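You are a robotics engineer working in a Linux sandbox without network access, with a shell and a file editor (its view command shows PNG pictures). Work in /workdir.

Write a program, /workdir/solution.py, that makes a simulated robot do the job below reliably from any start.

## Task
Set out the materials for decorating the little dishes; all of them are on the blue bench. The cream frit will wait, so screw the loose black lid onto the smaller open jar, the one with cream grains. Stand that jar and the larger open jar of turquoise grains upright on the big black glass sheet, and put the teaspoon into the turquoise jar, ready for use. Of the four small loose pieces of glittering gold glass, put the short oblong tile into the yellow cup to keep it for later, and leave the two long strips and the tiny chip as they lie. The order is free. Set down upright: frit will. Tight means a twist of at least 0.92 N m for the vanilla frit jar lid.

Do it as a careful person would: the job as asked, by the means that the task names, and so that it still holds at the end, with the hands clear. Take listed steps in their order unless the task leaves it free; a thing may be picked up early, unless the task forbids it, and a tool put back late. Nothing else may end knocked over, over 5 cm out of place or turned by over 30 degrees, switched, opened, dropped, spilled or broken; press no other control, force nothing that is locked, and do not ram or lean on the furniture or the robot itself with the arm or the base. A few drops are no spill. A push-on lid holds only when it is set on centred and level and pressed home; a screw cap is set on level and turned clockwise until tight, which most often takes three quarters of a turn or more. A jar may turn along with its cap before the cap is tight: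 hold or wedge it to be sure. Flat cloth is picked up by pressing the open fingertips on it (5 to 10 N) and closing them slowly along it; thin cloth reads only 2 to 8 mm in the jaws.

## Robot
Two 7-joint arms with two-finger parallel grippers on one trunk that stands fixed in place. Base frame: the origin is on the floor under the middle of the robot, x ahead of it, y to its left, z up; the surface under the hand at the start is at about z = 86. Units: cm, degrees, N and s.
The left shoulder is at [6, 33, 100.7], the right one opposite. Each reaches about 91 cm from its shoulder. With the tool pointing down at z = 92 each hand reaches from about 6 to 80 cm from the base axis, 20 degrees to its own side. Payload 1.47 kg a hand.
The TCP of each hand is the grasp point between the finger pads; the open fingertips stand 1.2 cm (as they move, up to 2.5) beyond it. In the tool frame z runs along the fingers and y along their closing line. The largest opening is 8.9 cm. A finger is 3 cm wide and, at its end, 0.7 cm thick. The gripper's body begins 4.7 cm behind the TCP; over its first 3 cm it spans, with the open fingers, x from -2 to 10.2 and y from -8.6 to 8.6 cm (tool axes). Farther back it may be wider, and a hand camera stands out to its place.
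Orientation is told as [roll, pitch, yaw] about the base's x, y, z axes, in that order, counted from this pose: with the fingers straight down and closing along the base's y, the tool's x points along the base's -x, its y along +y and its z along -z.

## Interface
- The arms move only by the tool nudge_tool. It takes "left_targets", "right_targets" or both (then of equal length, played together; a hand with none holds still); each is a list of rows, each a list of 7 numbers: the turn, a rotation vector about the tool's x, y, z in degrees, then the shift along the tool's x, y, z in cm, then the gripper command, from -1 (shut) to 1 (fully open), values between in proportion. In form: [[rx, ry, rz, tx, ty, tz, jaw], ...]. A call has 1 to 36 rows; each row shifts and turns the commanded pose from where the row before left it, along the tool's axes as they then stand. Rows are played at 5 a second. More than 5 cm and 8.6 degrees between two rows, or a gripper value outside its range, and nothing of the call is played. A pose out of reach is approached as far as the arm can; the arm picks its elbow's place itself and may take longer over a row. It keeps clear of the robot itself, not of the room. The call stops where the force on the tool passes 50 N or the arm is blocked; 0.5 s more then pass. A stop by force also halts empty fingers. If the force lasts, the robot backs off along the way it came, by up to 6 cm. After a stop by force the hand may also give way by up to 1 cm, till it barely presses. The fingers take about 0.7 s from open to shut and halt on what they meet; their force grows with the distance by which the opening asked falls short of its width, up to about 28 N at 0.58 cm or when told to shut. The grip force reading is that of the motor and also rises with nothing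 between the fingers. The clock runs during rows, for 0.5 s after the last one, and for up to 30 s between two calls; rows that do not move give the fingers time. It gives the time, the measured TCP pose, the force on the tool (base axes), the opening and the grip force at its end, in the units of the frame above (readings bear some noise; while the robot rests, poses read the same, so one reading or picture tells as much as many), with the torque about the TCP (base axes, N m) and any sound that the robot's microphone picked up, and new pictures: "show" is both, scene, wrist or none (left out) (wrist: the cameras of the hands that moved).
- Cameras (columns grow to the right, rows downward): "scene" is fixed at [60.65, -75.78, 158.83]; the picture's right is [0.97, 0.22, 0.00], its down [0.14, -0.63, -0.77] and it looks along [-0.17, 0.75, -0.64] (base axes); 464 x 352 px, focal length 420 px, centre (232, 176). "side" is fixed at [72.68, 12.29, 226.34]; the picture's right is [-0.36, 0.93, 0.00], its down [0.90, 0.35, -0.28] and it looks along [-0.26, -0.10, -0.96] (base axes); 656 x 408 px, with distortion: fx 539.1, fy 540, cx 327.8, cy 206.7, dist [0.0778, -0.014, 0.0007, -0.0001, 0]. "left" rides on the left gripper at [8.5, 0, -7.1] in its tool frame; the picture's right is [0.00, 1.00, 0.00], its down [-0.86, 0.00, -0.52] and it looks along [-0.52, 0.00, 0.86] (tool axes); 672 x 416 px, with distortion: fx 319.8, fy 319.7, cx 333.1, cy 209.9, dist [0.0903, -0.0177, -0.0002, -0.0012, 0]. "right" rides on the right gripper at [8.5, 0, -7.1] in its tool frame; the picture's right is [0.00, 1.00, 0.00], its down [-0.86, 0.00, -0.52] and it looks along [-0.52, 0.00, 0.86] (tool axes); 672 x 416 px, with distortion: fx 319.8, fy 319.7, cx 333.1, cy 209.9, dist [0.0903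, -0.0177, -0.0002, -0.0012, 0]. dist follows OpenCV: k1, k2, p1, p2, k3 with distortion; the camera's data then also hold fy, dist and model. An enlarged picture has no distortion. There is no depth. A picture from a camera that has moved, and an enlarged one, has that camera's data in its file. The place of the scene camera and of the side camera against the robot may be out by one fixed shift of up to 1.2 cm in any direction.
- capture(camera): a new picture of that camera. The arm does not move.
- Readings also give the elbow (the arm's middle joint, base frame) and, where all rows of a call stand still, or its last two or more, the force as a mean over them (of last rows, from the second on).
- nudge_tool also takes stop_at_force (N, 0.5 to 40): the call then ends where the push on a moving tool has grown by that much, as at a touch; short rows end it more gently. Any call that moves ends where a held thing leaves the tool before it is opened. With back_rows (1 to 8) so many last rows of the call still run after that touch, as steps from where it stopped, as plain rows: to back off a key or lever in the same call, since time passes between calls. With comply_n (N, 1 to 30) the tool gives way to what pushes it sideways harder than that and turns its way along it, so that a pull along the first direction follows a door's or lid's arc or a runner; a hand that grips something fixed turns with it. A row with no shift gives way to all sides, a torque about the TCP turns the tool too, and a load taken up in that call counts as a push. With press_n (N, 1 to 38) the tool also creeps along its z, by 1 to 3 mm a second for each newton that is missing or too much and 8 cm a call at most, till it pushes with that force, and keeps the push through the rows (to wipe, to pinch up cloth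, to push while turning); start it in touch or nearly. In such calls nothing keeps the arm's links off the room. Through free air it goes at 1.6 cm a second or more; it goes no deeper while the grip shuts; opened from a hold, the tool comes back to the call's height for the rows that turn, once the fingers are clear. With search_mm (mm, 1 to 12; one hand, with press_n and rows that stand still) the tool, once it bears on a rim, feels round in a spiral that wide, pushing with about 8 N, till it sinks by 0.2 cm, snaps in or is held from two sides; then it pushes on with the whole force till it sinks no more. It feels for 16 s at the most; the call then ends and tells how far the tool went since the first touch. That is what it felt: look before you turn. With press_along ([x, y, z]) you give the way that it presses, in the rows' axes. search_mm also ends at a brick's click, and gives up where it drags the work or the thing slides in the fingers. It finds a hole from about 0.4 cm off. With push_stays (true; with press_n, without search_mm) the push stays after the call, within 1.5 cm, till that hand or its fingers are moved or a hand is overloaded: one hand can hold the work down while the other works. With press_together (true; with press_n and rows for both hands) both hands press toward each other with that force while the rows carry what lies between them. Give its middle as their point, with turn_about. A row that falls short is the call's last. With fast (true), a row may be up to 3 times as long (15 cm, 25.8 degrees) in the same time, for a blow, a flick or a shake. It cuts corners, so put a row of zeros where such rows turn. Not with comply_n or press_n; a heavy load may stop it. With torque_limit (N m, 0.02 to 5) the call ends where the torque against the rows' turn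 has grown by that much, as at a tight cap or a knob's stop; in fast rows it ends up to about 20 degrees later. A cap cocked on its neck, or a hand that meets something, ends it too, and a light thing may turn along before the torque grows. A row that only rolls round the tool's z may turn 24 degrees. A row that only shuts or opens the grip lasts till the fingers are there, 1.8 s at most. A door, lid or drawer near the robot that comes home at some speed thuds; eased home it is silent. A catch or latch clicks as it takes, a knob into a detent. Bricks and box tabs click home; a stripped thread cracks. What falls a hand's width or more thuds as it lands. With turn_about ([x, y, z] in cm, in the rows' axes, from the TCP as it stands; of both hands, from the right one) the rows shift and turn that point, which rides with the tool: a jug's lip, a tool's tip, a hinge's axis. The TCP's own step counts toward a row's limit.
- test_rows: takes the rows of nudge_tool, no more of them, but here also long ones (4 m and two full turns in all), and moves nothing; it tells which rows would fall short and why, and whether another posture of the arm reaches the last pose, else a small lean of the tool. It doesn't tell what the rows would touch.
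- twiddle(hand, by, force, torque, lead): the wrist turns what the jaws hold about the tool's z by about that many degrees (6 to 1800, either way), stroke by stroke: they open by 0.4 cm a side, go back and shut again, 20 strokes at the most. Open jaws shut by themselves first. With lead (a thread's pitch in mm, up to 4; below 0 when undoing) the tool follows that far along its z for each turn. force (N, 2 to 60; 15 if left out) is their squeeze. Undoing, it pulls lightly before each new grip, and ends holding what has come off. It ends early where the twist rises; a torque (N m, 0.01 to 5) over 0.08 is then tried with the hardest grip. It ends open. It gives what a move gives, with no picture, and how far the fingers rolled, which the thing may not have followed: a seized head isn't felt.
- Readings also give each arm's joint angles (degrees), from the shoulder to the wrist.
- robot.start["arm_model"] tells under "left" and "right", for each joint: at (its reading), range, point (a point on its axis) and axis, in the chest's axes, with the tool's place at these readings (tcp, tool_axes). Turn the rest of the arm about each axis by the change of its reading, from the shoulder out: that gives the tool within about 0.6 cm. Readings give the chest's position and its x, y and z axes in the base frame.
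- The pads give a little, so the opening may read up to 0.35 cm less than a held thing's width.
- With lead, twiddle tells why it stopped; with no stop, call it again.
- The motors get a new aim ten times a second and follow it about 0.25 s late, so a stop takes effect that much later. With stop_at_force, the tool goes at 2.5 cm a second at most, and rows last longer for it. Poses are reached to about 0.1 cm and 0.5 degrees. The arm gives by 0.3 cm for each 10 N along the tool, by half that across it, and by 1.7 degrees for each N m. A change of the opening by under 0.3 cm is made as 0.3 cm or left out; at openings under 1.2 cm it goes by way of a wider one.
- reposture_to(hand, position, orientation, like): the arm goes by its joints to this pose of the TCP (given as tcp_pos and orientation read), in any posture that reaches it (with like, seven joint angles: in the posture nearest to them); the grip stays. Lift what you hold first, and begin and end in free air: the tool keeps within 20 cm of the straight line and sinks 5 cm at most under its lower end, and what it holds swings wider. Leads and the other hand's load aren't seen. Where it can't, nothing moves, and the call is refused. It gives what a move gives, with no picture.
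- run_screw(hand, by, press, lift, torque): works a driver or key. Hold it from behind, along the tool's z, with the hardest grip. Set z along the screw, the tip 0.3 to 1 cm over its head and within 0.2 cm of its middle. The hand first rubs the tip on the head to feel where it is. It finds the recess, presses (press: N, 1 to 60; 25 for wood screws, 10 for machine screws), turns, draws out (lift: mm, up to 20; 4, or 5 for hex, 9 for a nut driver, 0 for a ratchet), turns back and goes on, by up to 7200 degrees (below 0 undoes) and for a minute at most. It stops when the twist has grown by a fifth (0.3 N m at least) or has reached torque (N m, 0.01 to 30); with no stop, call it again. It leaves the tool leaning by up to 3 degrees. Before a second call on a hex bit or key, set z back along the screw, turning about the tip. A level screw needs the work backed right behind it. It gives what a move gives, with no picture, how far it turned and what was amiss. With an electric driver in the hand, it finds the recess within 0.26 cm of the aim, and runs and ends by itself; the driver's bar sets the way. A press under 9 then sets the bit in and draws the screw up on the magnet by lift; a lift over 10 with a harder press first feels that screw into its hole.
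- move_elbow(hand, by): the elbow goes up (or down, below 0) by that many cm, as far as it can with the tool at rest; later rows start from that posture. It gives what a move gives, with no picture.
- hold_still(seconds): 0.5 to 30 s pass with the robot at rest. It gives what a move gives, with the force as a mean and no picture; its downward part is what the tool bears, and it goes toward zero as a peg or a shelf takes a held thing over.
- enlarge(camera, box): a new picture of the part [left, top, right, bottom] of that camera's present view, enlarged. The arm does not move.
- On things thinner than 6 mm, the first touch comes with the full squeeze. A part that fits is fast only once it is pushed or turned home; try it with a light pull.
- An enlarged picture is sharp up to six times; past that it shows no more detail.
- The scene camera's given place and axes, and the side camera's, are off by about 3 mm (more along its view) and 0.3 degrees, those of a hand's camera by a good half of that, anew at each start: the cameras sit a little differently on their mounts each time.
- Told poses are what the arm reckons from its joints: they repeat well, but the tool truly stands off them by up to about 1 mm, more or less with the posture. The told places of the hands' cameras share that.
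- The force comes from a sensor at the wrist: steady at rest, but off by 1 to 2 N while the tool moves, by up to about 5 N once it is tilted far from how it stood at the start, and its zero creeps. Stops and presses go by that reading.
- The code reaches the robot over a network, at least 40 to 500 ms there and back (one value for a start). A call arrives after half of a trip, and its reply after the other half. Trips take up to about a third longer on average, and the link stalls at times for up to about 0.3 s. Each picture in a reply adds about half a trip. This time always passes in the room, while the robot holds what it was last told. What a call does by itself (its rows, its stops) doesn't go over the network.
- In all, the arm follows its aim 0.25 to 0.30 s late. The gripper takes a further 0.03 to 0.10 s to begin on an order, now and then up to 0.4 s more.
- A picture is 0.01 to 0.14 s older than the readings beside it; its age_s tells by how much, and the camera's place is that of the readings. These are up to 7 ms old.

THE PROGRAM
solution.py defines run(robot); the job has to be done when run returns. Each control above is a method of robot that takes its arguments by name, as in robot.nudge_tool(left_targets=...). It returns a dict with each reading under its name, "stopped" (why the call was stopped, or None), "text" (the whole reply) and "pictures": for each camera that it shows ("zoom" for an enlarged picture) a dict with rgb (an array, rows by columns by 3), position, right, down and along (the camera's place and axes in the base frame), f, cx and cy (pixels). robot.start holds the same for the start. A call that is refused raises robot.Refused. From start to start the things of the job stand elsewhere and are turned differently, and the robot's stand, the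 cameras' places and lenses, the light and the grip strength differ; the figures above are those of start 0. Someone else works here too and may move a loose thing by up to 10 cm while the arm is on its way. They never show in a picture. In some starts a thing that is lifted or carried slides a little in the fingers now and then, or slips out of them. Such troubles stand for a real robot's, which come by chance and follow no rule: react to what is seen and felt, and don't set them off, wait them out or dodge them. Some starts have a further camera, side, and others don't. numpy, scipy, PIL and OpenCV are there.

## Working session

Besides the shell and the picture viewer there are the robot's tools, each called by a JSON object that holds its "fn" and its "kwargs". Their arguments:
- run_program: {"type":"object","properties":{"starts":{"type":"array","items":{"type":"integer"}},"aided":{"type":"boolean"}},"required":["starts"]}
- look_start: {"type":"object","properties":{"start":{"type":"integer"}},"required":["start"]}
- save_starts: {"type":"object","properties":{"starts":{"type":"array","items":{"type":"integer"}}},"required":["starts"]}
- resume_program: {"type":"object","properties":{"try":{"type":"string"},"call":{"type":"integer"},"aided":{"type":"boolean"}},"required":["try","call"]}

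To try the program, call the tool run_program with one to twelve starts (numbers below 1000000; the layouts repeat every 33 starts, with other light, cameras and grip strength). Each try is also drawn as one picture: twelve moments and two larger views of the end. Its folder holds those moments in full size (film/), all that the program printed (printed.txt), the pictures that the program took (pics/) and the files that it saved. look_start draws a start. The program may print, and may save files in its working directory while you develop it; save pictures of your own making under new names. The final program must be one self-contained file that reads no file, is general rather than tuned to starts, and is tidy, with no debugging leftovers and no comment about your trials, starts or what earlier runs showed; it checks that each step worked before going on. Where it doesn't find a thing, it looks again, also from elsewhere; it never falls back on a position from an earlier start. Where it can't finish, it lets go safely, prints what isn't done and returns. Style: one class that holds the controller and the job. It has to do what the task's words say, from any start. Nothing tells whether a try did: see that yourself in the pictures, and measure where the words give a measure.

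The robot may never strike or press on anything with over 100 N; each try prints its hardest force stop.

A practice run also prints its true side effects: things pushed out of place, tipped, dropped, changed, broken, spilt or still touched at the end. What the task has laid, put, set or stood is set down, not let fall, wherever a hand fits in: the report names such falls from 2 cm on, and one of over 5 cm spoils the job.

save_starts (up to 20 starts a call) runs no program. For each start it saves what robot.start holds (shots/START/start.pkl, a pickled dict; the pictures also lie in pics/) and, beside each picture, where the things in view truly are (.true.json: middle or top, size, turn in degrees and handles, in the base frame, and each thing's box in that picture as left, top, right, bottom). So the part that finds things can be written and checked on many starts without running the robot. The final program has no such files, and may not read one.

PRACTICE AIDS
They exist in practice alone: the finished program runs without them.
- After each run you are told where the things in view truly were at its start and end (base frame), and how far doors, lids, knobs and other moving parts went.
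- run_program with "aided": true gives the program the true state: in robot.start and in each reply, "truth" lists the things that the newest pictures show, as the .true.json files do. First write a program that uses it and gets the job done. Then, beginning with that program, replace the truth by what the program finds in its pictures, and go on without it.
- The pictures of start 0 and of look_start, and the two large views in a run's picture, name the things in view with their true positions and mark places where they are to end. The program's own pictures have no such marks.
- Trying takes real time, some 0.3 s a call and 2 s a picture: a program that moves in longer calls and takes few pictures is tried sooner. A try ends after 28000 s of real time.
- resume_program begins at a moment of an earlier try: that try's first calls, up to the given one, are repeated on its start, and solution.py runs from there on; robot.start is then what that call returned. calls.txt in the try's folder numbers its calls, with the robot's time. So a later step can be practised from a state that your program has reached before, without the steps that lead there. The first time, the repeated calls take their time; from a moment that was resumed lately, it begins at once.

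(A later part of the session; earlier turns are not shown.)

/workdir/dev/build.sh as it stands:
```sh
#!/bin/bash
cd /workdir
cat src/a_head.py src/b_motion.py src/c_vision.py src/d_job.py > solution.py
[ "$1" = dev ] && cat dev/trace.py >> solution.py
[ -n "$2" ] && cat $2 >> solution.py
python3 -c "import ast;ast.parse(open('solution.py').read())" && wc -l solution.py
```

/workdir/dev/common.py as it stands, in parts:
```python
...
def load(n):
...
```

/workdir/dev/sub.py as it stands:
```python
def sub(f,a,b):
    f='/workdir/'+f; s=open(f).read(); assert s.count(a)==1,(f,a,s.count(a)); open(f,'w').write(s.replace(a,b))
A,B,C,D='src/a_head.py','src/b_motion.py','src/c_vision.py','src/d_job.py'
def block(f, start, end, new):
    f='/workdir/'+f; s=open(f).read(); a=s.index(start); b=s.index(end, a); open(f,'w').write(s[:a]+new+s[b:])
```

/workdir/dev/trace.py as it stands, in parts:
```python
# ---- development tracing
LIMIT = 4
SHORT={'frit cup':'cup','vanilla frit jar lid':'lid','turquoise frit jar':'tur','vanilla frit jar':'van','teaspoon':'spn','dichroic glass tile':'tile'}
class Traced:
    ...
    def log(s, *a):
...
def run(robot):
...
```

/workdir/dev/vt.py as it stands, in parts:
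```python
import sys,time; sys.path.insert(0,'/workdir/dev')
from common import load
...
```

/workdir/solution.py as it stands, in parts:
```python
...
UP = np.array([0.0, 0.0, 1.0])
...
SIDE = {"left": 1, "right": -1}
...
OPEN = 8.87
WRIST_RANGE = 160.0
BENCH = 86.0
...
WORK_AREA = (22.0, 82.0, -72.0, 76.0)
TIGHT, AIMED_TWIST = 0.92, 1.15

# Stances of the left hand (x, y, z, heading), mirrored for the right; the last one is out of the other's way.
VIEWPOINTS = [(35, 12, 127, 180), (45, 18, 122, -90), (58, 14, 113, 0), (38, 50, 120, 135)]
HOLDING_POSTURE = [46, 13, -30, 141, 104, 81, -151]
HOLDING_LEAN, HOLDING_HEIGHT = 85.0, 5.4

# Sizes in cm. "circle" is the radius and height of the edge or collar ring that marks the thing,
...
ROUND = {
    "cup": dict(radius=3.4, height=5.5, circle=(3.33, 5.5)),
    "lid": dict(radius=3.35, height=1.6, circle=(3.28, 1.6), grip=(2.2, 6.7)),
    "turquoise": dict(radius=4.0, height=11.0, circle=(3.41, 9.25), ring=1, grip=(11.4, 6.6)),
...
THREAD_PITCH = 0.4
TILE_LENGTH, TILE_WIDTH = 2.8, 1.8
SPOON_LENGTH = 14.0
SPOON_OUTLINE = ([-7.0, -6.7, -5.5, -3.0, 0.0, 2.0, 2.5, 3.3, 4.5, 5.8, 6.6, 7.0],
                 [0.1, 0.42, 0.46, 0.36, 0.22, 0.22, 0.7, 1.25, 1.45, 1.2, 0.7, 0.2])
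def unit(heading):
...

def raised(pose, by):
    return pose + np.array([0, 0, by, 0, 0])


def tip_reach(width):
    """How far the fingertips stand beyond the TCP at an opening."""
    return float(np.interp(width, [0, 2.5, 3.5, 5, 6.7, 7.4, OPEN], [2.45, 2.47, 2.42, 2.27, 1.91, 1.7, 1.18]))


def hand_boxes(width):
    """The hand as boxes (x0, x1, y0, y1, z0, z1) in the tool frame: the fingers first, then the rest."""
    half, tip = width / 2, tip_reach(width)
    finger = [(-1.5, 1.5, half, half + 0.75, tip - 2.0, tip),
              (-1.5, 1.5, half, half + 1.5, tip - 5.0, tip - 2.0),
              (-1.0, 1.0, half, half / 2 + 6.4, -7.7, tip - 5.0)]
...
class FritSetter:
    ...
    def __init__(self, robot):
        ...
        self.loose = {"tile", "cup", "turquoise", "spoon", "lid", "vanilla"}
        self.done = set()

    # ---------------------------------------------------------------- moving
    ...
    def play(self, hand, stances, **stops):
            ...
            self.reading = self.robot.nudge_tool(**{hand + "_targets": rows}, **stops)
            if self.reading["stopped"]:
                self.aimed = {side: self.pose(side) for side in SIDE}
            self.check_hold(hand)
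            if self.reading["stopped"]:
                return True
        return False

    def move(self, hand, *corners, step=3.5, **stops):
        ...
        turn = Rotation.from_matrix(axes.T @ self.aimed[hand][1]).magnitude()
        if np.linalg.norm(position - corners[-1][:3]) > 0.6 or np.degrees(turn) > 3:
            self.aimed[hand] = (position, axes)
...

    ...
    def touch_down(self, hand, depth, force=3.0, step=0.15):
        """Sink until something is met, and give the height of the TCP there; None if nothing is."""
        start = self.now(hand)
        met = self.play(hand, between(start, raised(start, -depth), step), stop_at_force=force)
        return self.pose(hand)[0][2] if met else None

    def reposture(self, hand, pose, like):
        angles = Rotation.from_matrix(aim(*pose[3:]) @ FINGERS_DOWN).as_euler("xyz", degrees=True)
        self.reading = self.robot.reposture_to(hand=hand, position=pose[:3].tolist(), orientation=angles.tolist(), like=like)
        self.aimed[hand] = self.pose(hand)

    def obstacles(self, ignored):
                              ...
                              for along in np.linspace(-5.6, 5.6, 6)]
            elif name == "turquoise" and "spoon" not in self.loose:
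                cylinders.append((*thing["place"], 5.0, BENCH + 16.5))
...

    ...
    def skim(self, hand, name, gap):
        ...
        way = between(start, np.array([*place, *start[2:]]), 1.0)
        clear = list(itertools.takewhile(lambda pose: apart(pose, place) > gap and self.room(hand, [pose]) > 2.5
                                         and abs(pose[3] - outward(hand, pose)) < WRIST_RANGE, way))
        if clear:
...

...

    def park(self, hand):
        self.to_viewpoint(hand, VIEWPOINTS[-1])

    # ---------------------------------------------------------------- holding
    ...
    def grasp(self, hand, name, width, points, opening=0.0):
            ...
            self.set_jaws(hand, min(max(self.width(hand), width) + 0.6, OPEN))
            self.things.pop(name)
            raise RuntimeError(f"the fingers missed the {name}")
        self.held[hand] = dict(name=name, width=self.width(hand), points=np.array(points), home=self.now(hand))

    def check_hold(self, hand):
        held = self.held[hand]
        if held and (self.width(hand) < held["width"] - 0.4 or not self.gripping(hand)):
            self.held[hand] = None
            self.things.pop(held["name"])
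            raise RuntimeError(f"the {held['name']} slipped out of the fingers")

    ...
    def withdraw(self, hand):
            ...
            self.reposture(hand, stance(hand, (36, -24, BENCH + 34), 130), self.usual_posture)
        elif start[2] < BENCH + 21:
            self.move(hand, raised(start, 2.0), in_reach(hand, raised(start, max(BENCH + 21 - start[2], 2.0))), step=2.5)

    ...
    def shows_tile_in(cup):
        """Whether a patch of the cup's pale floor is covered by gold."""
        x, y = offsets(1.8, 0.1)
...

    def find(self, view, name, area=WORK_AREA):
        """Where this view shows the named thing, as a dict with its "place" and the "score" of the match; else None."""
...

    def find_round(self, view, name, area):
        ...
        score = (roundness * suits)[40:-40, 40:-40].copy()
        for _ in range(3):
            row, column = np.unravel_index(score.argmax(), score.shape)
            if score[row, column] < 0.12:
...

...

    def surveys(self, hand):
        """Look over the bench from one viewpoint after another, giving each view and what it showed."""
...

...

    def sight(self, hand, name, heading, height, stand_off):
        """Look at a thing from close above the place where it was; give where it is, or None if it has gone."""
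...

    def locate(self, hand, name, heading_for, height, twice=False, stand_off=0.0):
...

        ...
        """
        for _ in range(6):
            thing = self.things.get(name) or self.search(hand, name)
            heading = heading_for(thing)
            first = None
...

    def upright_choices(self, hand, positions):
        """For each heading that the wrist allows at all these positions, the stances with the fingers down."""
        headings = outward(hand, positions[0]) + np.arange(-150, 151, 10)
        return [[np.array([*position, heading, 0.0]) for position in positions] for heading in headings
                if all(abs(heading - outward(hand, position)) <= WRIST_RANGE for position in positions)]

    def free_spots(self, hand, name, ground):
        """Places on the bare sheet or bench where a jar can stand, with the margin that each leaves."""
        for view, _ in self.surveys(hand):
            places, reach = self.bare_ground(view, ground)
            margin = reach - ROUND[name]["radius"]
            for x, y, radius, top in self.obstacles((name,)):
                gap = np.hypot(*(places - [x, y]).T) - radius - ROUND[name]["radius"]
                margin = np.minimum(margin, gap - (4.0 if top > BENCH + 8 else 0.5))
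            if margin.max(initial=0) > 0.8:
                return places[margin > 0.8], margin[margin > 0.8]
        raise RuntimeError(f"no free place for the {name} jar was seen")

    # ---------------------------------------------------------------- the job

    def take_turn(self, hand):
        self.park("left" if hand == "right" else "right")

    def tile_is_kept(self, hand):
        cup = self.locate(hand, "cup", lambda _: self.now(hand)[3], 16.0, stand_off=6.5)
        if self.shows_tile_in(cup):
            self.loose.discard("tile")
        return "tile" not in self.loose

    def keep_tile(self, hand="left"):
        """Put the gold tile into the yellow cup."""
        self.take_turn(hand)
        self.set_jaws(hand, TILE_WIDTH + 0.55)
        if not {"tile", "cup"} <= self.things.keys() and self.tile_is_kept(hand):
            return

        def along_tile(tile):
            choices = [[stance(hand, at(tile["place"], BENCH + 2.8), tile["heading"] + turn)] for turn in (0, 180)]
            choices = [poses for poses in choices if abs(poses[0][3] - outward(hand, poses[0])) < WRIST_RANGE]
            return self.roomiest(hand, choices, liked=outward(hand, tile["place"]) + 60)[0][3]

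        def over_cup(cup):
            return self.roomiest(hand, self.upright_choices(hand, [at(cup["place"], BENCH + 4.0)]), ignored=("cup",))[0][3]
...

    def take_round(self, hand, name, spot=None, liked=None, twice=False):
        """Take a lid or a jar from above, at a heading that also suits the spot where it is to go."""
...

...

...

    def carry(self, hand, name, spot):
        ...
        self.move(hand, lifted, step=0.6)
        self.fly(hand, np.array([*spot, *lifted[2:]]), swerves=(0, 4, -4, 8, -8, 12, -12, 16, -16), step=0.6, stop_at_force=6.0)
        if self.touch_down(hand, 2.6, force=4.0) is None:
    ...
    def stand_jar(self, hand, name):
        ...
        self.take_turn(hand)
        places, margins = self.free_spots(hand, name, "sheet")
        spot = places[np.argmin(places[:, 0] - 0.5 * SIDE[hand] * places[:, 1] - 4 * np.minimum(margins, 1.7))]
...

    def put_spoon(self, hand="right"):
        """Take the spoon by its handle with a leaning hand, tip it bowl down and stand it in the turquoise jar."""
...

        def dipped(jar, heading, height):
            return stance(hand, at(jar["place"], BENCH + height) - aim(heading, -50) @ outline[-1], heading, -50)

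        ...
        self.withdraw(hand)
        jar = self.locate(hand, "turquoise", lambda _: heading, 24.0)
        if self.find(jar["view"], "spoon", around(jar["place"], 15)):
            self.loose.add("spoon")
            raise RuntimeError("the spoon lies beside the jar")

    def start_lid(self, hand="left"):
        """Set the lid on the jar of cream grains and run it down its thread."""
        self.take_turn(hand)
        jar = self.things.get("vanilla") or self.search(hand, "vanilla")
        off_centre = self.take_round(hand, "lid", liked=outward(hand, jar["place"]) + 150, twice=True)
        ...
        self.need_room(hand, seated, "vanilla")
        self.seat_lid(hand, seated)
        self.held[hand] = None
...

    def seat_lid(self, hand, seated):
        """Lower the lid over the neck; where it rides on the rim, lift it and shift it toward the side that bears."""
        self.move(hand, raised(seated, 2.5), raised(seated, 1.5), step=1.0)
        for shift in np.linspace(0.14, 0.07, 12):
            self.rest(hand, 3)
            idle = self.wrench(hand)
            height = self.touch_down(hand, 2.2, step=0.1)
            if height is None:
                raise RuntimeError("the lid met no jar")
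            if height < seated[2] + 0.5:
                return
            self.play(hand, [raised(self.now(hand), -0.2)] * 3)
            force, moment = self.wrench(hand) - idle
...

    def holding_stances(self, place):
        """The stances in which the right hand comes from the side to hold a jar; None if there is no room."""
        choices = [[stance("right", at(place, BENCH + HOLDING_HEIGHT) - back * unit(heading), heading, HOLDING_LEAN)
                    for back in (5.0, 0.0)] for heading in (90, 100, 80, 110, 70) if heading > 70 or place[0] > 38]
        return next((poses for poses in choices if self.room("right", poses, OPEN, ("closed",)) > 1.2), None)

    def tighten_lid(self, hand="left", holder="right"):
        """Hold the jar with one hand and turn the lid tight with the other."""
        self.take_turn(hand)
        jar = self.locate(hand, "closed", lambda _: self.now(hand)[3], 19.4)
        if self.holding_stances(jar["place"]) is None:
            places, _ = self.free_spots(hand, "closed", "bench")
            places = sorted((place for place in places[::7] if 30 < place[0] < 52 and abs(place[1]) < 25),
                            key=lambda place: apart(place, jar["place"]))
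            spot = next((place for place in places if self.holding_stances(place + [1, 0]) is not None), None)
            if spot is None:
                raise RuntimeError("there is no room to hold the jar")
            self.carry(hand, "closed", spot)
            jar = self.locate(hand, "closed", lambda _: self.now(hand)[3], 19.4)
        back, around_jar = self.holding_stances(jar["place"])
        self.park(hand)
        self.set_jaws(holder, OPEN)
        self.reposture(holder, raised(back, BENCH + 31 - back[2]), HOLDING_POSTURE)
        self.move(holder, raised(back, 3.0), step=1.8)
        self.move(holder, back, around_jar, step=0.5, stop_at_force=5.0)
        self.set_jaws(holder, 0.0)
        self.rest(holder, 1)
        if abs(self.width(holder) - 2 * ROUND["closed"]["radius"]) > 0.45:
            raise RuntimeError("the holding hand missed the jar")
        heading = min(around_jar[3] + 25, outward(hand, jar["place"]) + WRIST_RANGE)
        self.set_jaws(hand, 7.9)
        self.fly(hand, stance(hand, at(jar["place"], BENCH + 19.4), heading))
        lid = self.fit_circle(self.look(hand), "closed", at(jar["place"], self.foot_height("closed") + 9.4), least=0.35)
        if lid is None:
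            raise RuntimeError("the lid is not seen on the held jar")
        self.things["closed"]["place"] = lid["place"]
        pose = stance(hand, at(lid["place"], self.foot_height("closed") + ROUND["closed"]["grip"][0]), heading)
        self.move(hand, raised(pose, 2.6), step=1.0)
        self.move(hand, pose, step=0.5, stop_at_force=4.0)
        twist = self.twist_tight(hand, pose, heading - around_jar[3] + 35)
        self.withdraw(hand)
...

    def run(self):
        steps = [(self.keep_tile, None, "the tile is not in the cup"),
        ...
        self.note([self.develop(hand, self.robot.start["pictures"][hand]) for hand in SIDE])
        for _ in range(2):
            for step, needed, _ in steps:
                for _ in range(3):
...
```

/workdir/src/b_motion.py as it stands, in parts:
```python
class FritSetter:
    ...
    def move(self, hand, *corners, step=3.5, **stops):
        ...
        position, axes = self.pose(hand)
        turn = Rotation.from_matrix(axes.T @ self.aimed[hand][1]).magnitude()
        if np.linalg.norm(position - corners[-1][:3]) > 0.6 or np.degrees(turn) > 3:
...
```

```bash
cd /workdir && cp -r src src_015 && cat > /tmp/e1.py <<'E'
import sys; sys.path.insert(0,'/workdir/dev')
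from sub import *
sub(A,"VIEWPOINTS = [(35, 12, 127, 180), (45, 18, 122, -90), (58, 14, 113, 0), (38, 50, 120, 135)]\nHOLDING_POSTURE = [46, 13, -30, 141, 104, 81, -151]\nHOLDING_LEAN, HOLDING_HEIGHT = 85.0, 5.4\n",
"""VIEWPOINTS = [(35, 12, 127, 180), (45, 18, 122, -90), (58, 14, 113, 0), (36, 62, 120, 135)]

# The right hand holds the jar from the side; it changes into and out of that posture at a place in free air.
HOLDING_POSTURE = [46, 13, -30, 141, 104, 81, -151]
HOLDING_LEAN, HOLDING_HEIGHT = 85.0, 5.4
FREE_AIR = (40, -15, 114)
""")
sub(A,"TILE_LENGTH, TILE_WIDTH = 2.8, 1.8\nSPOON_LENGTH = 14.0\n","TILE_LENGTH, TILE_WIDTH = 2.8, 1.8\nSPOON_LENGTH, SPOON_WIDTH = 14.0, 0.8\n")
sub(A,'''def raised(pose, by):
    return pose + np.array([0, 0, by, 0, 0])
''','''def raised(pose, by):
    return pose + np.array([0, 0, by, 0, 0])


def astride(hand, thing, reach=0.0, turn=0.0, lean=0.0):
    """The stance with the fingertips on the bench on both sides of a flat thing, that far along it from its middle."""
    heading = thing["heading"] + turn
    toe = aim(heading, lean) @ [-1.5 * np.sign(lean), 0, tip_reach(2.5)]
    return stance(hand, at(thing["place"], BENCH) + reach * unit(thing["heading"]) - toe, heading, lean)


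def wrist_allows(hand, pose):
    return abs(pose[3] - outward(hand, pose)) <= WRIST_RANGE
''')
sub(A,"        self.done = set()\n","        self.awkward = []\n        self.twist = 0.0\n        self.done = set()\n")

# motion
sub(B,'''            if self.reading["stopped"]:
                self.aimed = {side: self.pose(side) for side in SIDE}
''','''            if self.reading["stopped"]:
                self.aimed = {side: self.pose(side) for side in SIDE}
            elif "out of reach" in self.reading["text"] and np.array_equal(stances[0], stances[-1]):
                self.aimed[hand] = self.pose(hand)
''')
sub(B,"> 0.6 or np.degrees(turn) > 3:","> 1.0 or np.degrees(turn) > 4:")
sub(B,'''            elif name == "turquoise" and "spoon" not in self.loose:''','''            elif name == "turquoise" and "spoon" not in self.things:''')
sub(B,'''self.room(hand, [pose]) > 2.5
                                         and abs(pose[3] - outward(hand, pose)) < WRIST_RANGE, way))''','''self.room(hand, [pose]) > 2.5
                                         and wrist_allows(hand, pose), way))''')
sub(B,'''    def park(self, hand):
        self.to_viewpoint(hand, VIEWPOINTS[-1])
''','''    def take_turn(self, hand):
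        """Get the other hand out of this one's way."""
        self.to_viewpoint("left" if hand == "right" else "right", VIEWPOINTS[-1])
''')
sub(B,'''            self.things.pop(name)
            raise RuntimeError(f"the fingers missed the {name}")''','''            self.things.pop(name, None)
            raise RuntimeError(f"the fingers missed the {name}")''')
sub(B,'''            self.things.pop(held["name"])
            raise''','''            self.things.pop(held["name"], None)
            raise''')
sub(B,'''    def check_hold(self, hand):
''','''    def pinch(self, hand, name, pose, width, length, opening=0.0):
        """Set the fingertips down at a flat thing, close them on it and lift it a little."""
        self.need_room(hand, pose, name)
        self.move(hand, raised(pose, 6.0), raised(pose, 1.6), step=1.2)
        self.rest(hand, 3)
        if (self.touch_down(hand, 2.4) or 99) > pose[2] + 0.75:
            raise RuntimeError(f"the fingers did not get down beside the {name}")
        thing, (position, axes) = self.things[name], self.pose(hand)
        outline = at(thing["place"], BENCH + 0.8) + np.linspace(-0.5, 0.5, 8)[:, None] * length * unit(thing["heading"])
        self.grasp(hand, name, width, (outline - position) @ axes, opening)
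        self.move(hand, raised(self.now(hand), 1.8), step=0.6)

    def check_hold(self, hand):
''')
block(B,'''        start = self.now(hand)
        if start[4] > 70:''','''        elif start[2] < BENCH + 21:''','''        start = self.now(hand)
        if start[4] > 70:
            self.take_turn(hand)
            self.set_jaws(hand, OPEN)
            back = start - np.array([*5 * unit(start[3]), 0, 0]) * (start[2] < BENCH + 12)
            self.move(hand, back, raised(back, BENCH + 24 - back[2]), stance(hand, FREE_AIR, 90, HOLDING_LEAN), step=2.5)
            self.reposture(hand, stance(hand, (36, -24, BENCH + 34), 130), self.usual_posture)
''')

# vision
block(C,'''        """Whether a patch of the cup's pale floor is covered by gold."""''','''    def find(self''','''        """Whether the cup's plain floor shows the edges and the glitter of something that lies on it."""
        x, y = offsets(1.9, 0.1)
        red = np.log(sample(cup["view"], cup["view"]["colour"][..., 0], at(cup["place"], BENCH + 0.5) + np.dstack([x, y, 0 * x])) + 0.01)
        detail = cv2.GaussianBlur(red, (0, 0), 0.8) - cv2.GaussianBlur(red, (0, 0), 3.0)
        return np.percentile(abs(detail[np.hypot(x, y) < 1.9]), 92) > 0.052

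''')

# job
block(D,'''    def surveys(self, hand):''','''    def sight(''','''    def surveys(self, hand, first=0):
        """Look over the bench from one viewpoint after another, giving each view and what it showed."""
        for viewpoint in np.roll(VIEWPOINTS, -first, axis=0):
            self.to_viewpoint(hand, viewpoint)
            view = self.look(hand)
            yield view, self.note([view])

    def search(self, hand, name, first=0):
        if not any(name in seen for _, seen in self.surveys(hand, first)):
            raise RuntimeError(f"the {name} is nowhere to be seen")
        return self.things[name]

''')
sub(D,'''        for _ in range(6):
            thing = self.things.get(name) or self.search(hand, name)
''','''        for attempt in range(6):
            thing = self.things.get(name) or self.search(hand, name, attempt)
''')
block(D,'''        headings = outward(hand, positions[0])''','''    def take_round(''','''        headings = outward(hand, positions[0]) + np.arange(-150, 151, 10)
        choices = [[np.array([*position, heading, 0.0]) for position in positions] for heading in headings]
        return [poses for poses in choices if all(wrist_allows(hand, pose) for pose in poses)]

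    def free_spots(self, hand, name, ground, radius):
        """Places on the bare sheet or bench where a thing of this radius can stand, with the margin that each leaves."""
        for view, _ in self.surveys(hand):
            places, reach = self.bare_ground(view, ground)
            margin = reach - radius
            for x, y, size, top in self.obstacles((name,)):
                gap = np.hypot(*(places - [x, y]).T) - size - radius
                margin = np.minimum(margin, gap - (4.0 if top > BENCH + 8 else 0.5))
            if margin.max(initial=0) > 0.8:
                return places[margin > 0.8], margin[margin > 0.8]
        raise RuntimeError(f"no free place for the {name} was seen")

    def bench_spot(self, hand, name, radius, suits):
        """The free place in the near part of the bench that is closest to a thing and suits."""
        start = self.things[name]["place"]
        places = [place for place in self.free_spots(hand, name, "bench", radius)[0][::7] if 30 < place[0] < 52]
        spot = next(filter(suits, sorted(places, key=lambda place: apart(place, start))), None)
        if spot is None:
            raise RuntimeError(f"no better place for the {name} was found")
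        return spot

    # ---------------------------------------------------------------- the job

    def roomiest_grip(self, hand, name, grips):
        """Of these grips (reach, turn, lean) on a flat thing, the stance of the one that has most room."""
        choices = [[astride(hand, self.things[name], *grip)] for grip in grips]
        choices = [poses for poses in choices if wrist_allows(hand, poses[0])] or choices
        return self.roomiest(hand, choices, ignored=(name,), liked=outward(hand, choices[0][0]) + 60 * SIDE[hand])[0]

    def make_room(self, hand, name, wanted, grips, width, length):
        """Take a flat thing by one of these grips and lay it down where the wanted stance has room."""
        start = self.things[name]["place"]
        spot = self.bench_spot(hand, name, length / 2, lambda place: self.room(
            hand, [wanted + [*(place - start), 0, 0, 0]], ignored=(name,)) > 2.0)
        self.set_jaws(hand, width + 1.2)
        thing = self.locate(hand, name, lambda _: self.roomiest_grip(hand, name, grips)[3], 14.0)
        self.pinch(hand, name, self.roomiest_grip(hand, name, grips), width, length, max(width - 0.8, 0))
        self.fly(hand, self.now(hand) + [*(spot - thing["place"]), 0, 0, 0], SWERVES, step=1.0)
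        self.touch_down(hand, 3.0)
        self.release(hand, 0.6)
        self.things[name]["place"] = spot

    def tile_is_kept(self, hand):
        cup = self.locate(hand, "cup", lambda _: self.now(hand)[3], 16.0, stand_off=4.0)
        if self.shows_tile_in(cup):
            self.loose.discard("tile")
            self.things.pop("tile", None)
        return "tile" not in self.loose

    def take_tile(self, hand):
        """Pick up the tile by its long sides; give how far along it the fingers stand from its middle."""
        lengthwise, crosswise = [(0, 0), (0, 180)], [(0, 90), (0, -90)]
        for _ in range(2):
            self.set_jaws(hand, TILE_WIDTH + 0.55)
            tile = self.locate(hand, "tile", lambda _: self.roomiest_grip(hand, "tile", lengthwise)[3], 11.0, twice=True)
            pose = self.roomiest_grip(hand, "tile", lengthwise)
            along = self.clear_of_gold(tile, pose[3], self.width(hand))
            pose[:3] += along * unit(pose[3])
            if self.room(hand, [pose], ignored=("tile",)) > 0.3:
                self.pinch(hand, "tile", pose, TILE_WIDTH, TILE_LENGTH, TILE_WIDTH - 0.3)
                return along
            self.make_room(hand, "tile", pose, crosswise, TILE_LENGTH, TILE_LENGTH)
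        raise RuntimeError("there is no room at the tile")

    def keep_tile(self, hand="left"):
        """Put the gold tile into the yellow cup."""
        self.take_turn(hand)
        self.set_jaws(hand, TILE_WIDTH + 0.55)
        if not {"tile", "cup"} <= self.things.keys() and self.tile_is_kept(hand):
            return

        def over_cup(cup):
            return self.roomiest(hand, self.upright_choices(hand, [at(cup["place"], BENCH + 4.0)]), ignored=("cup",))[0][3]

        along = self.take_tile(hand)
        self.skim(hand, "cup", 11.0)
        cup = self.locate(hand, "cup", over_cup, 9.5, stand_off=4.0)
        heading = self.now(hand)[3]
        pose = stance(hand, at(cup["place"], BENCH + 4.1) + 0.2 * along * unit(heading), heading)
        self.need_room(hand, pose, "cup")
        self.move(hand, raised(pose, 4.9), step=1.5)
        if self.touch_down(hand, 4.9, force=2.0, step=0.4):
            if self.now(hand)[2] > pose[2] + 0.4:
                raise RuntimeError("the tile did not get down into the cup")
            self.move(hand, raised(self.now(hand), 0.3))
        self.release(hand, 0.4)
        self.things.pop("tile")
        self.move(hand, raised(self.now(hand), 1.0), step=0.5)
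        self.set_jaws(hand, 1.3)
        self.withdraw(hand)
        if not self.tile_is_kept(hand):
            raise RuntimeError("the tile is not seen in the cup")

''')
sub(A,"FREE_AIR = (40, -15, 114)\n","FREE_AIR = (40, -15, 114)\n")
sub(A,"TIGHT, AIMED_TWIST = 0.92, 1.15\n","TIGHT, AIMED_TWIST = 0.92, 1.15\nSWERVES = (0, 4, -4, 8, -8, 12, -12, 16, -16)\n")
sub(D,"swerves=(0, 4, -4, 8, -8, 12, -12, 16, -16), step","SWERVES, step")
sub(D,'''self.free_spots(hand, name, "sheet")''','''self.free_spots(hand, name, "sheet", ROUND[name]["radius"])''')
block(D,'''    def put_spoon(self''','''        def dipped(''','''    def take_spoon(self, hand):
        """Pick up the spoon near the end of its handle, the hand leaning back from the bowl."""
        for _ in range(2):
            self.set_jaws(hand, SPOON_WIDTH + 2.0)
            spoon = self.locate(hand, "spoon", lambda spoon: spoon["heading"], 14.0, twice=hand not in self.camera_error)
            pose = astride(hand, spoon, -3.6, 0, 30)
            if self.room(hand, [pose, raised(pose, 6.0)], ignored=("spoon",)) > 0.3:
                return self.pinch(hand, "spoon", pose, SPOON_WIDTH, SPOON_LENGTH)
            grips = list(itertools.product((-2.0, 0.0, -4.0, -5.5), (0, 180), (0, 25, -25)))
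            self.make_room(hand, "spoon", pose, grips, SPOON_WIDTH, SPOON_LENGTH)
        raise RuntimeError("there is no room at the spoon")

    def put_spoon(self, hand="right"):
        """Take the spoon by its handle, tip it bowl down and stand it in the turquoise jar."""
        self.take_turn(hand)
        self.take_spoon(hand)
        bowl = self.held[hand]["points"][-1]
        self.skim(hand, "turquoise", 14.0)

''')
sub(D,"aim(heading, -50) @ outline[-1]","aim(heading, -50) @ bowl")
block(D,'''        jar = self.locate(hand, "turquoise", lambda _: heading, 24.0)''','''    def start_lid(''','''        jar = self.locate(hand, "turquoise", lambda _: heading, 24.0)
        if stray := self.find(jar["view"], "spoon", around(jar["place"], 15)):
            self.things["spoon"] = stray
            if self.sight(hand, "spoon", heading + 90, 22.0, 0.0):
                self.loose.add("spoon")
                raise RuntimeError("the spoon lies beside the jar")
            self.things.pop("spoon", None)

''')
block(D,'''        self.seat_lid(hand, seated)''','''    def seat_lid(''','''        idle = self.seat_lid(hand, seated)
        start = raised(self.now(hand), -0.1)
        centre = start[:3] + off_centre * unit(heading)
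        turns = [np.array([*(centre - off_centre * unit(heading - turn) - UP * THREAD_PITCH * turn / 450), heading - turn, 0])
                 for turn in np.arange(0, 263, 7.5)]
        clear = list(itertools.takewhile(lambda pose: self.room(hand, [pose], ignored=("vanilla",)) > 0.5, turns))
        self.play(hand, clear, torque_limit=0.3)
        self.move(hand, raised(self.now(hand), 0.8), step=0.2)
        self.rest(hand, 4)
        if idle[0, 2] - self.wrench(hand)[0, 2] < 0.9:
            raise RuntimeError("the lid does not bear the jar when it is lifted")
        self.loose = self.loose - {"lid", "vanilla"} | {"closed"}
        self.things.pop("lid")
        self.things["closed"] = self.things.pop("vanilla")
        self.held[hand].update(name="closed", home=raised(self.now(hand), -0.8))
        self.touch_down(hand, 1.5, step=0.1)
        self.release(hand)

''')
sub(D,'''        """Lower the lid over the neck; where it rides on the rim, lift it and shift it toward the side that bears."""
''','''        """Lower the lid over the neck, and give the wrench that the hand felt while the lid hung free.

        Where the lid rides on the rim, it is lifted and shifted toward the side that bears.
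        """
''')
sub(D,'''            idle = self.wrench(hand)
            height =''','''            if abs(self.width(hand) - self.held[hand]["width"]) > 0.025:
                raise RuntimeError("the lid slid in the fingers")
            idle = self.wrench(hand)
            height =''')
sub(D,'''            if height < seated[2] + 0.5:
                return
''','''            if height < seated[2] + 0.5:
                return idle
''')
block(D,'''    def holding_stances(''','''    def run(self):''','''    def holding_stances(self, place):
        """The stances in which the right hand comes from the side to hold a jar; None if it cannot do so there."""
        if any(apart(place, other) < 8 for other in self.awkward):
            return None
        choices = [[stance("right", at(place, BENCH + HOLDING_HEIGHT) - back * unit(heading), heading, HOLDING_LEAN)
                    for back in (5.0, 0.0)] for heading in (90, 100, 80, 110, 70) if heading > 70 or place[0] > 38]
        return next((poses for poses in choices if self.room("right", poses, OPEN, ("closed",)) > 1.2), None)

    def hold_jar(self, hand, back, around_jar):
        self.take_turn(hand)
        self.set_jaws(hand, OPEN)
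        self.reposture(hand, stance(hand, FREE_AIR, 90, HOLDING_LEAN), HOLDING_POSTURE)
        self.move(hand, raised(back, BENCH + 24 - back[2]), step=2.5)
        self.move(hand, back, around_jar, step=0.5, stop_at_force=5.0)
        self.set_jaws(hand, 0.0)
        self.rest(hand, 1)
        if abs(self.width(hand) - 2 * ROUND["closed"]["radius"]) > 0.45:
            raise RuntimeError("the holding hand missed the jar")

    def tighten_lid(self, hand="left", holder="right"):
        """Hold the jar with one hand and turn the lid tight with the other."""
        if self.twist >= AIMED_TWIST:
            return
        self.take_turn(hand)
        jar = self.locate(hand, "closed", lambda _: self.now(hand)[3], 19.4)
        if self.holding_stances(jar["place"]) is None:
            self.carry(hand, "closed", self.bench_spot(hand, "closed", ROUND["closed"]["radius"], lambda place: (
                abs(place[1]) < 20 and self.holding_stances(place + [1, 0]) is not None)))
            jar = self.locate(hand, "closed", lambda _: self.now(hand)[3], 19.4)
        stances = self.holding_stances(jar["place"])
        if stances is None:
            raise RuntimeError("there is no room to hold the jar")
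        self.awkward.append(jar["place"])
        self.hold_jar(holder, *stances)
        heading = min(stances[1][3] + 25, outward(hand, jar["place"]) + WRIST_RANGE)
        self.set_jaws(hand, 7.9)
        self.fly(hand, stance(hand, at(jar["place"], BENCH + 19.4), heading))
        lid = self.fit_circle(self.look(hand), "closed", at(jar["place"], self.foot_height("closed") + 9.4), least=0.35)
        if lid is None:
            raise RuntimeError("the lid is not seen on the held jar")
        self.things["closed"]["place"] = lid["place"]
        pose = stance(hand, at(lid["place"], self.foot_height("closed") + ROUND["closed"]["grip"][0]), heading)
        self.move(hand, raised(pose, 2.6), step=1.0)
        self.move(hand, pose, step=0.5, stop_at_force=4.0)
        self.awkward.pop()
        self.twist_tight(hand, pose, heading - stances[1][3] + 35)
        self.withdraw(hand)
        self.withdraw(holder)
        if self.twist < TIGHT + 0.05:
            raise RuntimeError(f"the lid took a twist of only {self.twist:.2f} N m")

    def twist_tight(self, hand, pose, stroke):
        """Turn the lid clockwise, stroke by stroke and ever less at a time, noting the greatest twist that it takes."""
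        for _ in range(8):
            self.move(hand, pose, step=0.5)
            idle = self.wrench(hand)[1, 2]
            self.set_jaws(hand, 0.0)
            if abs(self.width(hand) - ROUND["closed"]["grip"][1]) > 0.45:
                raise RuntimeError("the fingers missed the lid")
            turned, stalls = 0.0, 0
            while turned < stroke and self.twist < AIMED_TWIST and stalls < 3:
                turned += np.clip((AIMED_TWIST + 0.05 - self.twist) / 0.065, 2.5, 15.0)
                end = pose - np.array([0, 0, 0, min(turned, stroke), 0])
                if self.play(hand, between(self.now(hand), end, 1.0, 3.0) + [end]):
                    raise RuntimeError("the hand was stopped while turning the lid")
                twist = self.wrench(hand)[1, 2] - idle
                stalls = stalls + 1 if 0.6 < twist < self.twist + 0.02 else 0
                self.twist = max(self.twist, twist)
            self.release(hand)
            if self.twist >= AIMED_TWIST or (stalls and self.twist > TIGHT + 0.05):
                return

''')
sub(D,"        for _ in range(2):\n            for step, needed, _ in steps:","        for _ in range(3):\n            for step, needed, _ in steps:")
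E
python3 /tmp/e1.py && grep -n "park\|def take_turn" src/*.py; sed -i 's/^LIMIT = 4/LIMIT = 6/' dev/trace.py; dev/build.sh dev; python3 -m pyflakes solution.py 2>/dev/null | head
```

```text
1081 solution.pyTraceback (most recent call last):
  File "/tmp/e1.py", line 28, in <module>
    sub(A,"        self.done = set()\n","        self.awkward = []\n        self.twist = 0.0\n        self.done = set()\n")
    ~~~^^^^^^^^^^^^^^^^^^^^^^^^^^^^^^^^^^^^^^^^^^^^^^^^^^^^^^^^^^^^^^^^^^^^^^^^^^^^^^^^^^^^^^^^^^^^^^^^^^^^^^^^^^^^^^^^^^^^
  File "/workdir/dev/sub.py", line 2, in sub
    f='/workdir/'+f; s=open(f).read(); assert s.count(a)==1,(f,a,s.count(a)); open(f,'w').write(s.replace(a,b))
                                              ^^^^^^^^^^^^^
AssertionError: ('/workdir/src/a_head.py', '        self.done = set()\n', 0)
```

```bash
cd /workdir && cp src_015/* src/ && grep -n "self.done = set()" src/*.py && sed -i 's/^sub(A,"        self.done = set()/sub(B,"        self.done = set()/' /tmp/e1.py && python3 /tmp/e1.py && grep -n "park\|def take_turn" src/*.py; dev/build.sh dev; python3 -m pyflakes solution.py 2>&1 | head -5
```

```text
src/b_motion.py:19:        self.done = set()
src/b_motion.py:160:    def take_turn(self, hand):
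1144 solution.py
python3.13: No module named pyflakes
```

```bash
cd /workdir && cat > /tmp/e2.py <<'E'
import sys; sys.path.insert(0,'/workdir/dev')
from sub import *
sub(B,'''            if self.reading["stopped"]:
                self.aimed = {side: self.pose(side) for side in SIDE}
            elif "out of reach" in self.reading["text"] and np.array_equal(stances[0], stances[-1]):
                self.aimed[hand] = self.pose(hand)
''','''            if self.reading["stopped"]:
                self.aimed = {side: self.pose(side) for side in SIDE}
            elif "out of reach" in self.reading["text"]:
                self.reading = self.robot.hold_still(seconds=0.5)
                self.aimed[hand] = self.pose(hand)
''')
sub(B,"axes.T @ self.aimed[hand][1]).magnitude()","axes.T @ aim(*corners[-1][3:])).magnitude()")
E
python3 /tmp/e2.py; grep -c "out of reach" runs/015_*/log.txt; grep -h -B1 "out of reach" runs/015_*/log.txt | grep -v "^--" | cut -c1-170 | head -30; dev/build.sh dev
```

```text
runs/015_start0/log.txt:0
runs/015_start12/log.txt:0
runs/015_start16/log.txt:1
runs/015_start27/log.txt:0
runs/015_start3/log.txt:0
runs/015_start31/log.txt:0
runs/015_start4/log.txt:1
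runs/015_start5/log.txt:0
runs/015_start6/log.txt:0
runs/015_start7/log.txt:0
runs/015_start8/log.txt:0
runs/015_start9/log.txt:1
255 603.1 freed>free_hands>withdraw l n7 p=[70.15,11.17,97.23] o=[-0.2,0.2,44.9] F=[-0.3,-0.7,-0.9] M=[0.12,-0.06,-0.02] w=2.35 g=0.0 q7=-98 
     | left hand out of reach, approached as far as the arm can: row 1 (row 1: joint 1 at its end (1 is at the shoulder); short by 1.8 cm and 0.0 degrees)
123 297.0 twist_tight>release>set_jaws l n2 p=[41.14,-13.73,95.74] o=[0.3,-0.2,-80.6] F=[0.1,-0.1,0.1] M=[0.02,0.01,-0.01] w=7.85 g=0.0 q7=141 
     | left hand out of reach, approached as far as the arm can: row 1 (row 1: the arm can't take that pose from this posture; short by 0.0 cm and 4.0 degrees)
186 417.7 twist_tight>release>set_jaws l n2 p=[30.54,0.92,95.45] o=[0.6,0.0,-113.8] F=[0.3,0.2,0.0] M=[-0.01,0.06,0.0] w=7.75 g=0.2 q7=58 
     | left hand out of reach, approached as far as the arm can: row 1 (row 1: joint 2 at its end (1 is at the shoulder); short by 0.0 cm and 3.0 degrees)
1145 solution.py
```

```bash
cd /workdir && python3 - <<'E'
import pickle,glob,numpy as np
s=pickle.load(open('shots/0/start.pkl','rb'))
am=s['arm_model']
for h in ('left','right'):
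    j=am[h]
    j=j['joints'] if isinstance(j,dict) and 'joints' in j else j
    print(h,[x['range'] for x in j] if isinstance(j,list) else j.keys())
for r in ('015_start16','015_start9','015_start0'):
    print(r)
    for f in sorted(glob.glob(f'runs/{r}/v*_left.pkl'))[::3]:
        d=pickle.load(open(f,'rb'))['rep']
        print('  ',f[-12:-9],d['left_tcp_pos'],round(d['left_orientation'][2]),d['left_joint angles'],d['left_elbow'])
E
```

```text
left dict_keys(['at', 'range', 'point', 'axis', 'slides', 'tcp', 'tool_axes'])
right dict_keys(['at', 'range', 'point', 'axis', 'slides', 'tcp', 'tool_axes'])
015_start16
   000 [36.0, 15.35, 125.65] 0 [62.3, -15.2, -23.5, 81.6, -6.4, 112.2, -143.0] [6.5, 36.59, 130.21]
   009 [71.1, 13.79, 96.97] -123 [35.6, 57.8, -54.4, 41.8, 43.6, 93.9, 59.5] [30.02, 21.09, 113.69]
   028 [34.94, 11.96, 126.88] 0 [153.7, 16.5, -134.9, 75.4, 13.1, 115.7, -156.6] [3.41, 27.5, 129.8]
   034 [55.94, 23.88, 101.91] 0 [145.6, -8.4, -132.1, 101.4, -6.4, 73.2, -164.9] [14.59, 34.21, 129.2]
   040 [34.94, 11.96, 126.85] 0 [146.6, 18.8, -131.4, 75.3, 15.6, 116.5, -159.2] [3.0, 26.31, 129.61]
   046 [55.91, 23.9, 101.85] 0 [139.3, -9.7, -124.9, 101.4, -8.2, 73.3, -163.6] [14.79, 34.9, 129.11]
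   055 [34.99, 11.86, 126.83] 0 [143.1, 19.9, -129.7, 75.0, 17.0, 116.9, -160.4] [3.0, 25.7, 129.41]
   061 [55.88, 23.83, 101.85] 0 [139.3, -9.6, -124.9, 101.4, -8.1, 73.3, -163.5] [14.81, 34.81, 129.12]
   067 [34.96, 11.89, 126.83] 0 [140.5, 21.1, -128.9, 75.0, 18.3, 117.3, -161.7] [2.81, 25.09, 129.2]
   073 [55.97, 23.86, 101.78] 0 [134.9, -11.2, -119.5, 101.3, -10.1, 73.5, -162.1] [15.11, 35.58, 128.91]
   080 [34.96, 11.81, 126.79] 0 [134.8, 23.8, -127.3, 74.7, 21.3, 118.4, -164.4] [2.68, 23.7, 128.8]
   086 [56.01, 23.79, 101.86] 0 [132.4, -12.3, -116.2, 101.0, -11.4, 73.8, -161.1] [15.21, 36.1, 128.79]
   092 [34.96, 11.81, 126.88] 0 [136.1, 22.9, -127.5, 74.5, 20.5, 118.2, -163.6] [2.81, 24.11, 128.9]
   098 [56.01, 23.83, 101.88] 0 [129.7, -13.5, -112.9, 101.0, -12.9, 74.1, -160.1] [15.41, 36.72, 128.71]
   167 [41.61, -10.84, 98.71] -78 [105.2, 64.2, -99.1, 85.8, 64.6, 100.1, 116.7] [4.21, 6.49, 114.2]
   216 [35.07, 12.01, 126.69] 0 [155.3, 16.2, -135.8, 75.9, 12.3, 115.2, -155.9] [3.41, 27.8, 129.91]
   234 [70.24, 11.08, 96.98] 44 [36.9, 57.2, -51.1, 41.2, 40.9, 93.5, -129.8] [29.59, 20.41, 113.8]
   240 [35.04, 12.12, 126.95] 0 [101.5, -17.6, -46.9, 75.2, -14.3, 116.1, -130.5] [10.81, 37.6, 129.7]
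   246 [70.22, 11.1, 96.98] 45 [37.2, 57.7, -52.6, 41.0, 42.1, 94.0, -129.6] [29.59, 20.31, 113.69]
   252 [35.04, 12.04, 126.93] 0 [107.4, -19.4, -49.6, 75.0, -16.6, 116.8, -128.4] [11.8, 38.0, 129.49]
015_start9
   000 [30.62, 9.31, 124.59] 0 [39.0, -15.9, 3.5, 86.0, 1.0, 110.0, -137.3] [3.5, 34.61, 130.3]
   016 [50.44, 22.58, 95.56] -118 [60.3, -2.5, -46.5, 120.9, -2.2, 60.9, 76.4] [10.49, 32.91, 130.11]
   028 [58.64, 26.03, 102.06] 0 [124.8, -35.2, -96.5, 93.3, -35.2, 83.6, -148.8] [20.21, 44.28, 124.31]
   034 [34.97, 11.88, 127.04] 0 [103.3, -17.3, -48.1, 74.5, -14.5, 116.6, -130.3] [11.0, 37.31, 129.7]
   040 [58.73, 26.17, 102.09] 0 [125.5, -32.1, -99.6, 93.5, -32.0, 82.0, -151.0] [19.7, 43.31, 125.12]
   049 [34.93, 12.01, 127.04] 0 [99.1, -16.4, -45.8, 74.8, -13.1, 116.3, -131.6] [10.51, 37.1, 129.82]
   055 [58.61, 26.21, 102.1] 0 [126.7, -27.7, -104.0, 94.2, -27.3, 79.9, -154.0] [18.91, 41.79, 126.09]
   061 [34.93, 11.94, 127.07] 0 [94.8, -15.0, -43.6, 74.7, -11.5, 115.9, -133.1] [9.9, 36.62, 130.0]
   067 [58.68, 26.26, 102.23] 0 [127.1, -27.3, -104.6, 93.8, -26.9, 80.0, -154.4] [18.9, 41.61, 126.09]
   074 [35.01, 11.97, 127.09] 0 [97.6, -15.7, -45.3, 74.5, -12.4, 116.2, -132.3] [10.3, 36.8, 129.9]
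   080 [58.78, 26.23, 102.12] 0 [127.6, -27.4, -105.1, 93.7, -26.9, 79.9, -154.4] [19.0, 41.62, 126.1]
   086 [34.98, 11.93, 127.12] 0 [95.8, -15.1, -44.3, 74.5, -11.8, 116.0, -132.9] [10.09, 36.6, 130.0]
   092 [58.71, 26.13, 102.16] 0 [128.0, -26.5, -106.0, 93.9, -25.9, 79.4, -154.9] [18.8, 41.2, 126.32]
   142 [40.91, 14.43, 97.72] 102 [136.1, 34.1, -119.1, 128.5, 30.7, 72.6, -76.1] [-1.1, 19.81, 126.41]
   160 [30.61, 1.12, 105.25] 15 [158.1, 34.5, -123.0, 116.9, 28.6, 84.2, -137.9] [-5.49, 23.61, 126.48]
   205 [30.51, 0.9, 105.4] -73 [99.3, 98.3, -146.3, 108.3, 77.2, 145.8, 96.0] [4.1, 3.32, 100.81]
   235 [59.12, 5.23, 105.31] -3 [61.6, 36.2, -55.7, 66.3, 28.9, 91.2, -170.3] [19.21, 17.7, 122.6]
   243 [66.11, 10.61, 96.92] 43 [52.7, 49.3, -59.8, 64.2, 40.9, 86.6, -135.2] [24.09, 16.67, 117.82]
   249 [35.01, 11.95, 126.95] 0 [105.8, -18.5, -49.1, 74.8, -15.7, 116.7, -129.1] [11.5, 37.7, 129.61]
   255 [66.04, 10.63, 96.92] 44 [52.8, 49.0, -59.5, 64.5, 40.4, 86.4, -134.6] [23.99, 16.7, 117.9]
015_start0
   000 [32.96, 21.13, 123.96] 0 [51.4, -26.6, -16.5, 94.4, -7.9, 111.1, -146.3] [1.81, 40.7, 129.1]
   016 [25.63, 18.51, 95.47] -127 [156.7, 69.7, -136.9, 153.7, 40.0, 89.5, 47.0] [-16.6, 19.39, 114.5]
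   069 [41.11, 18.96, 97.68] -72 [115.1, 59.9, -117.7, 129.0, 49.9, 89.8, 86.6] [0.01, 9.21, 117.5]
   095 [30.61, 9.78, 105.13] -65 [98.2, 98.8, -146.4, 119.2, 64.1, 142.3, 85.8] [4.7, 3.3, 100.48]
   137 [59.77, 10.35, 105.38] 6 [62.0, 33.1, -59.3, 72.6, 28.1, 89.1, -166.7] [18.53, 19.01, 123.78]
```

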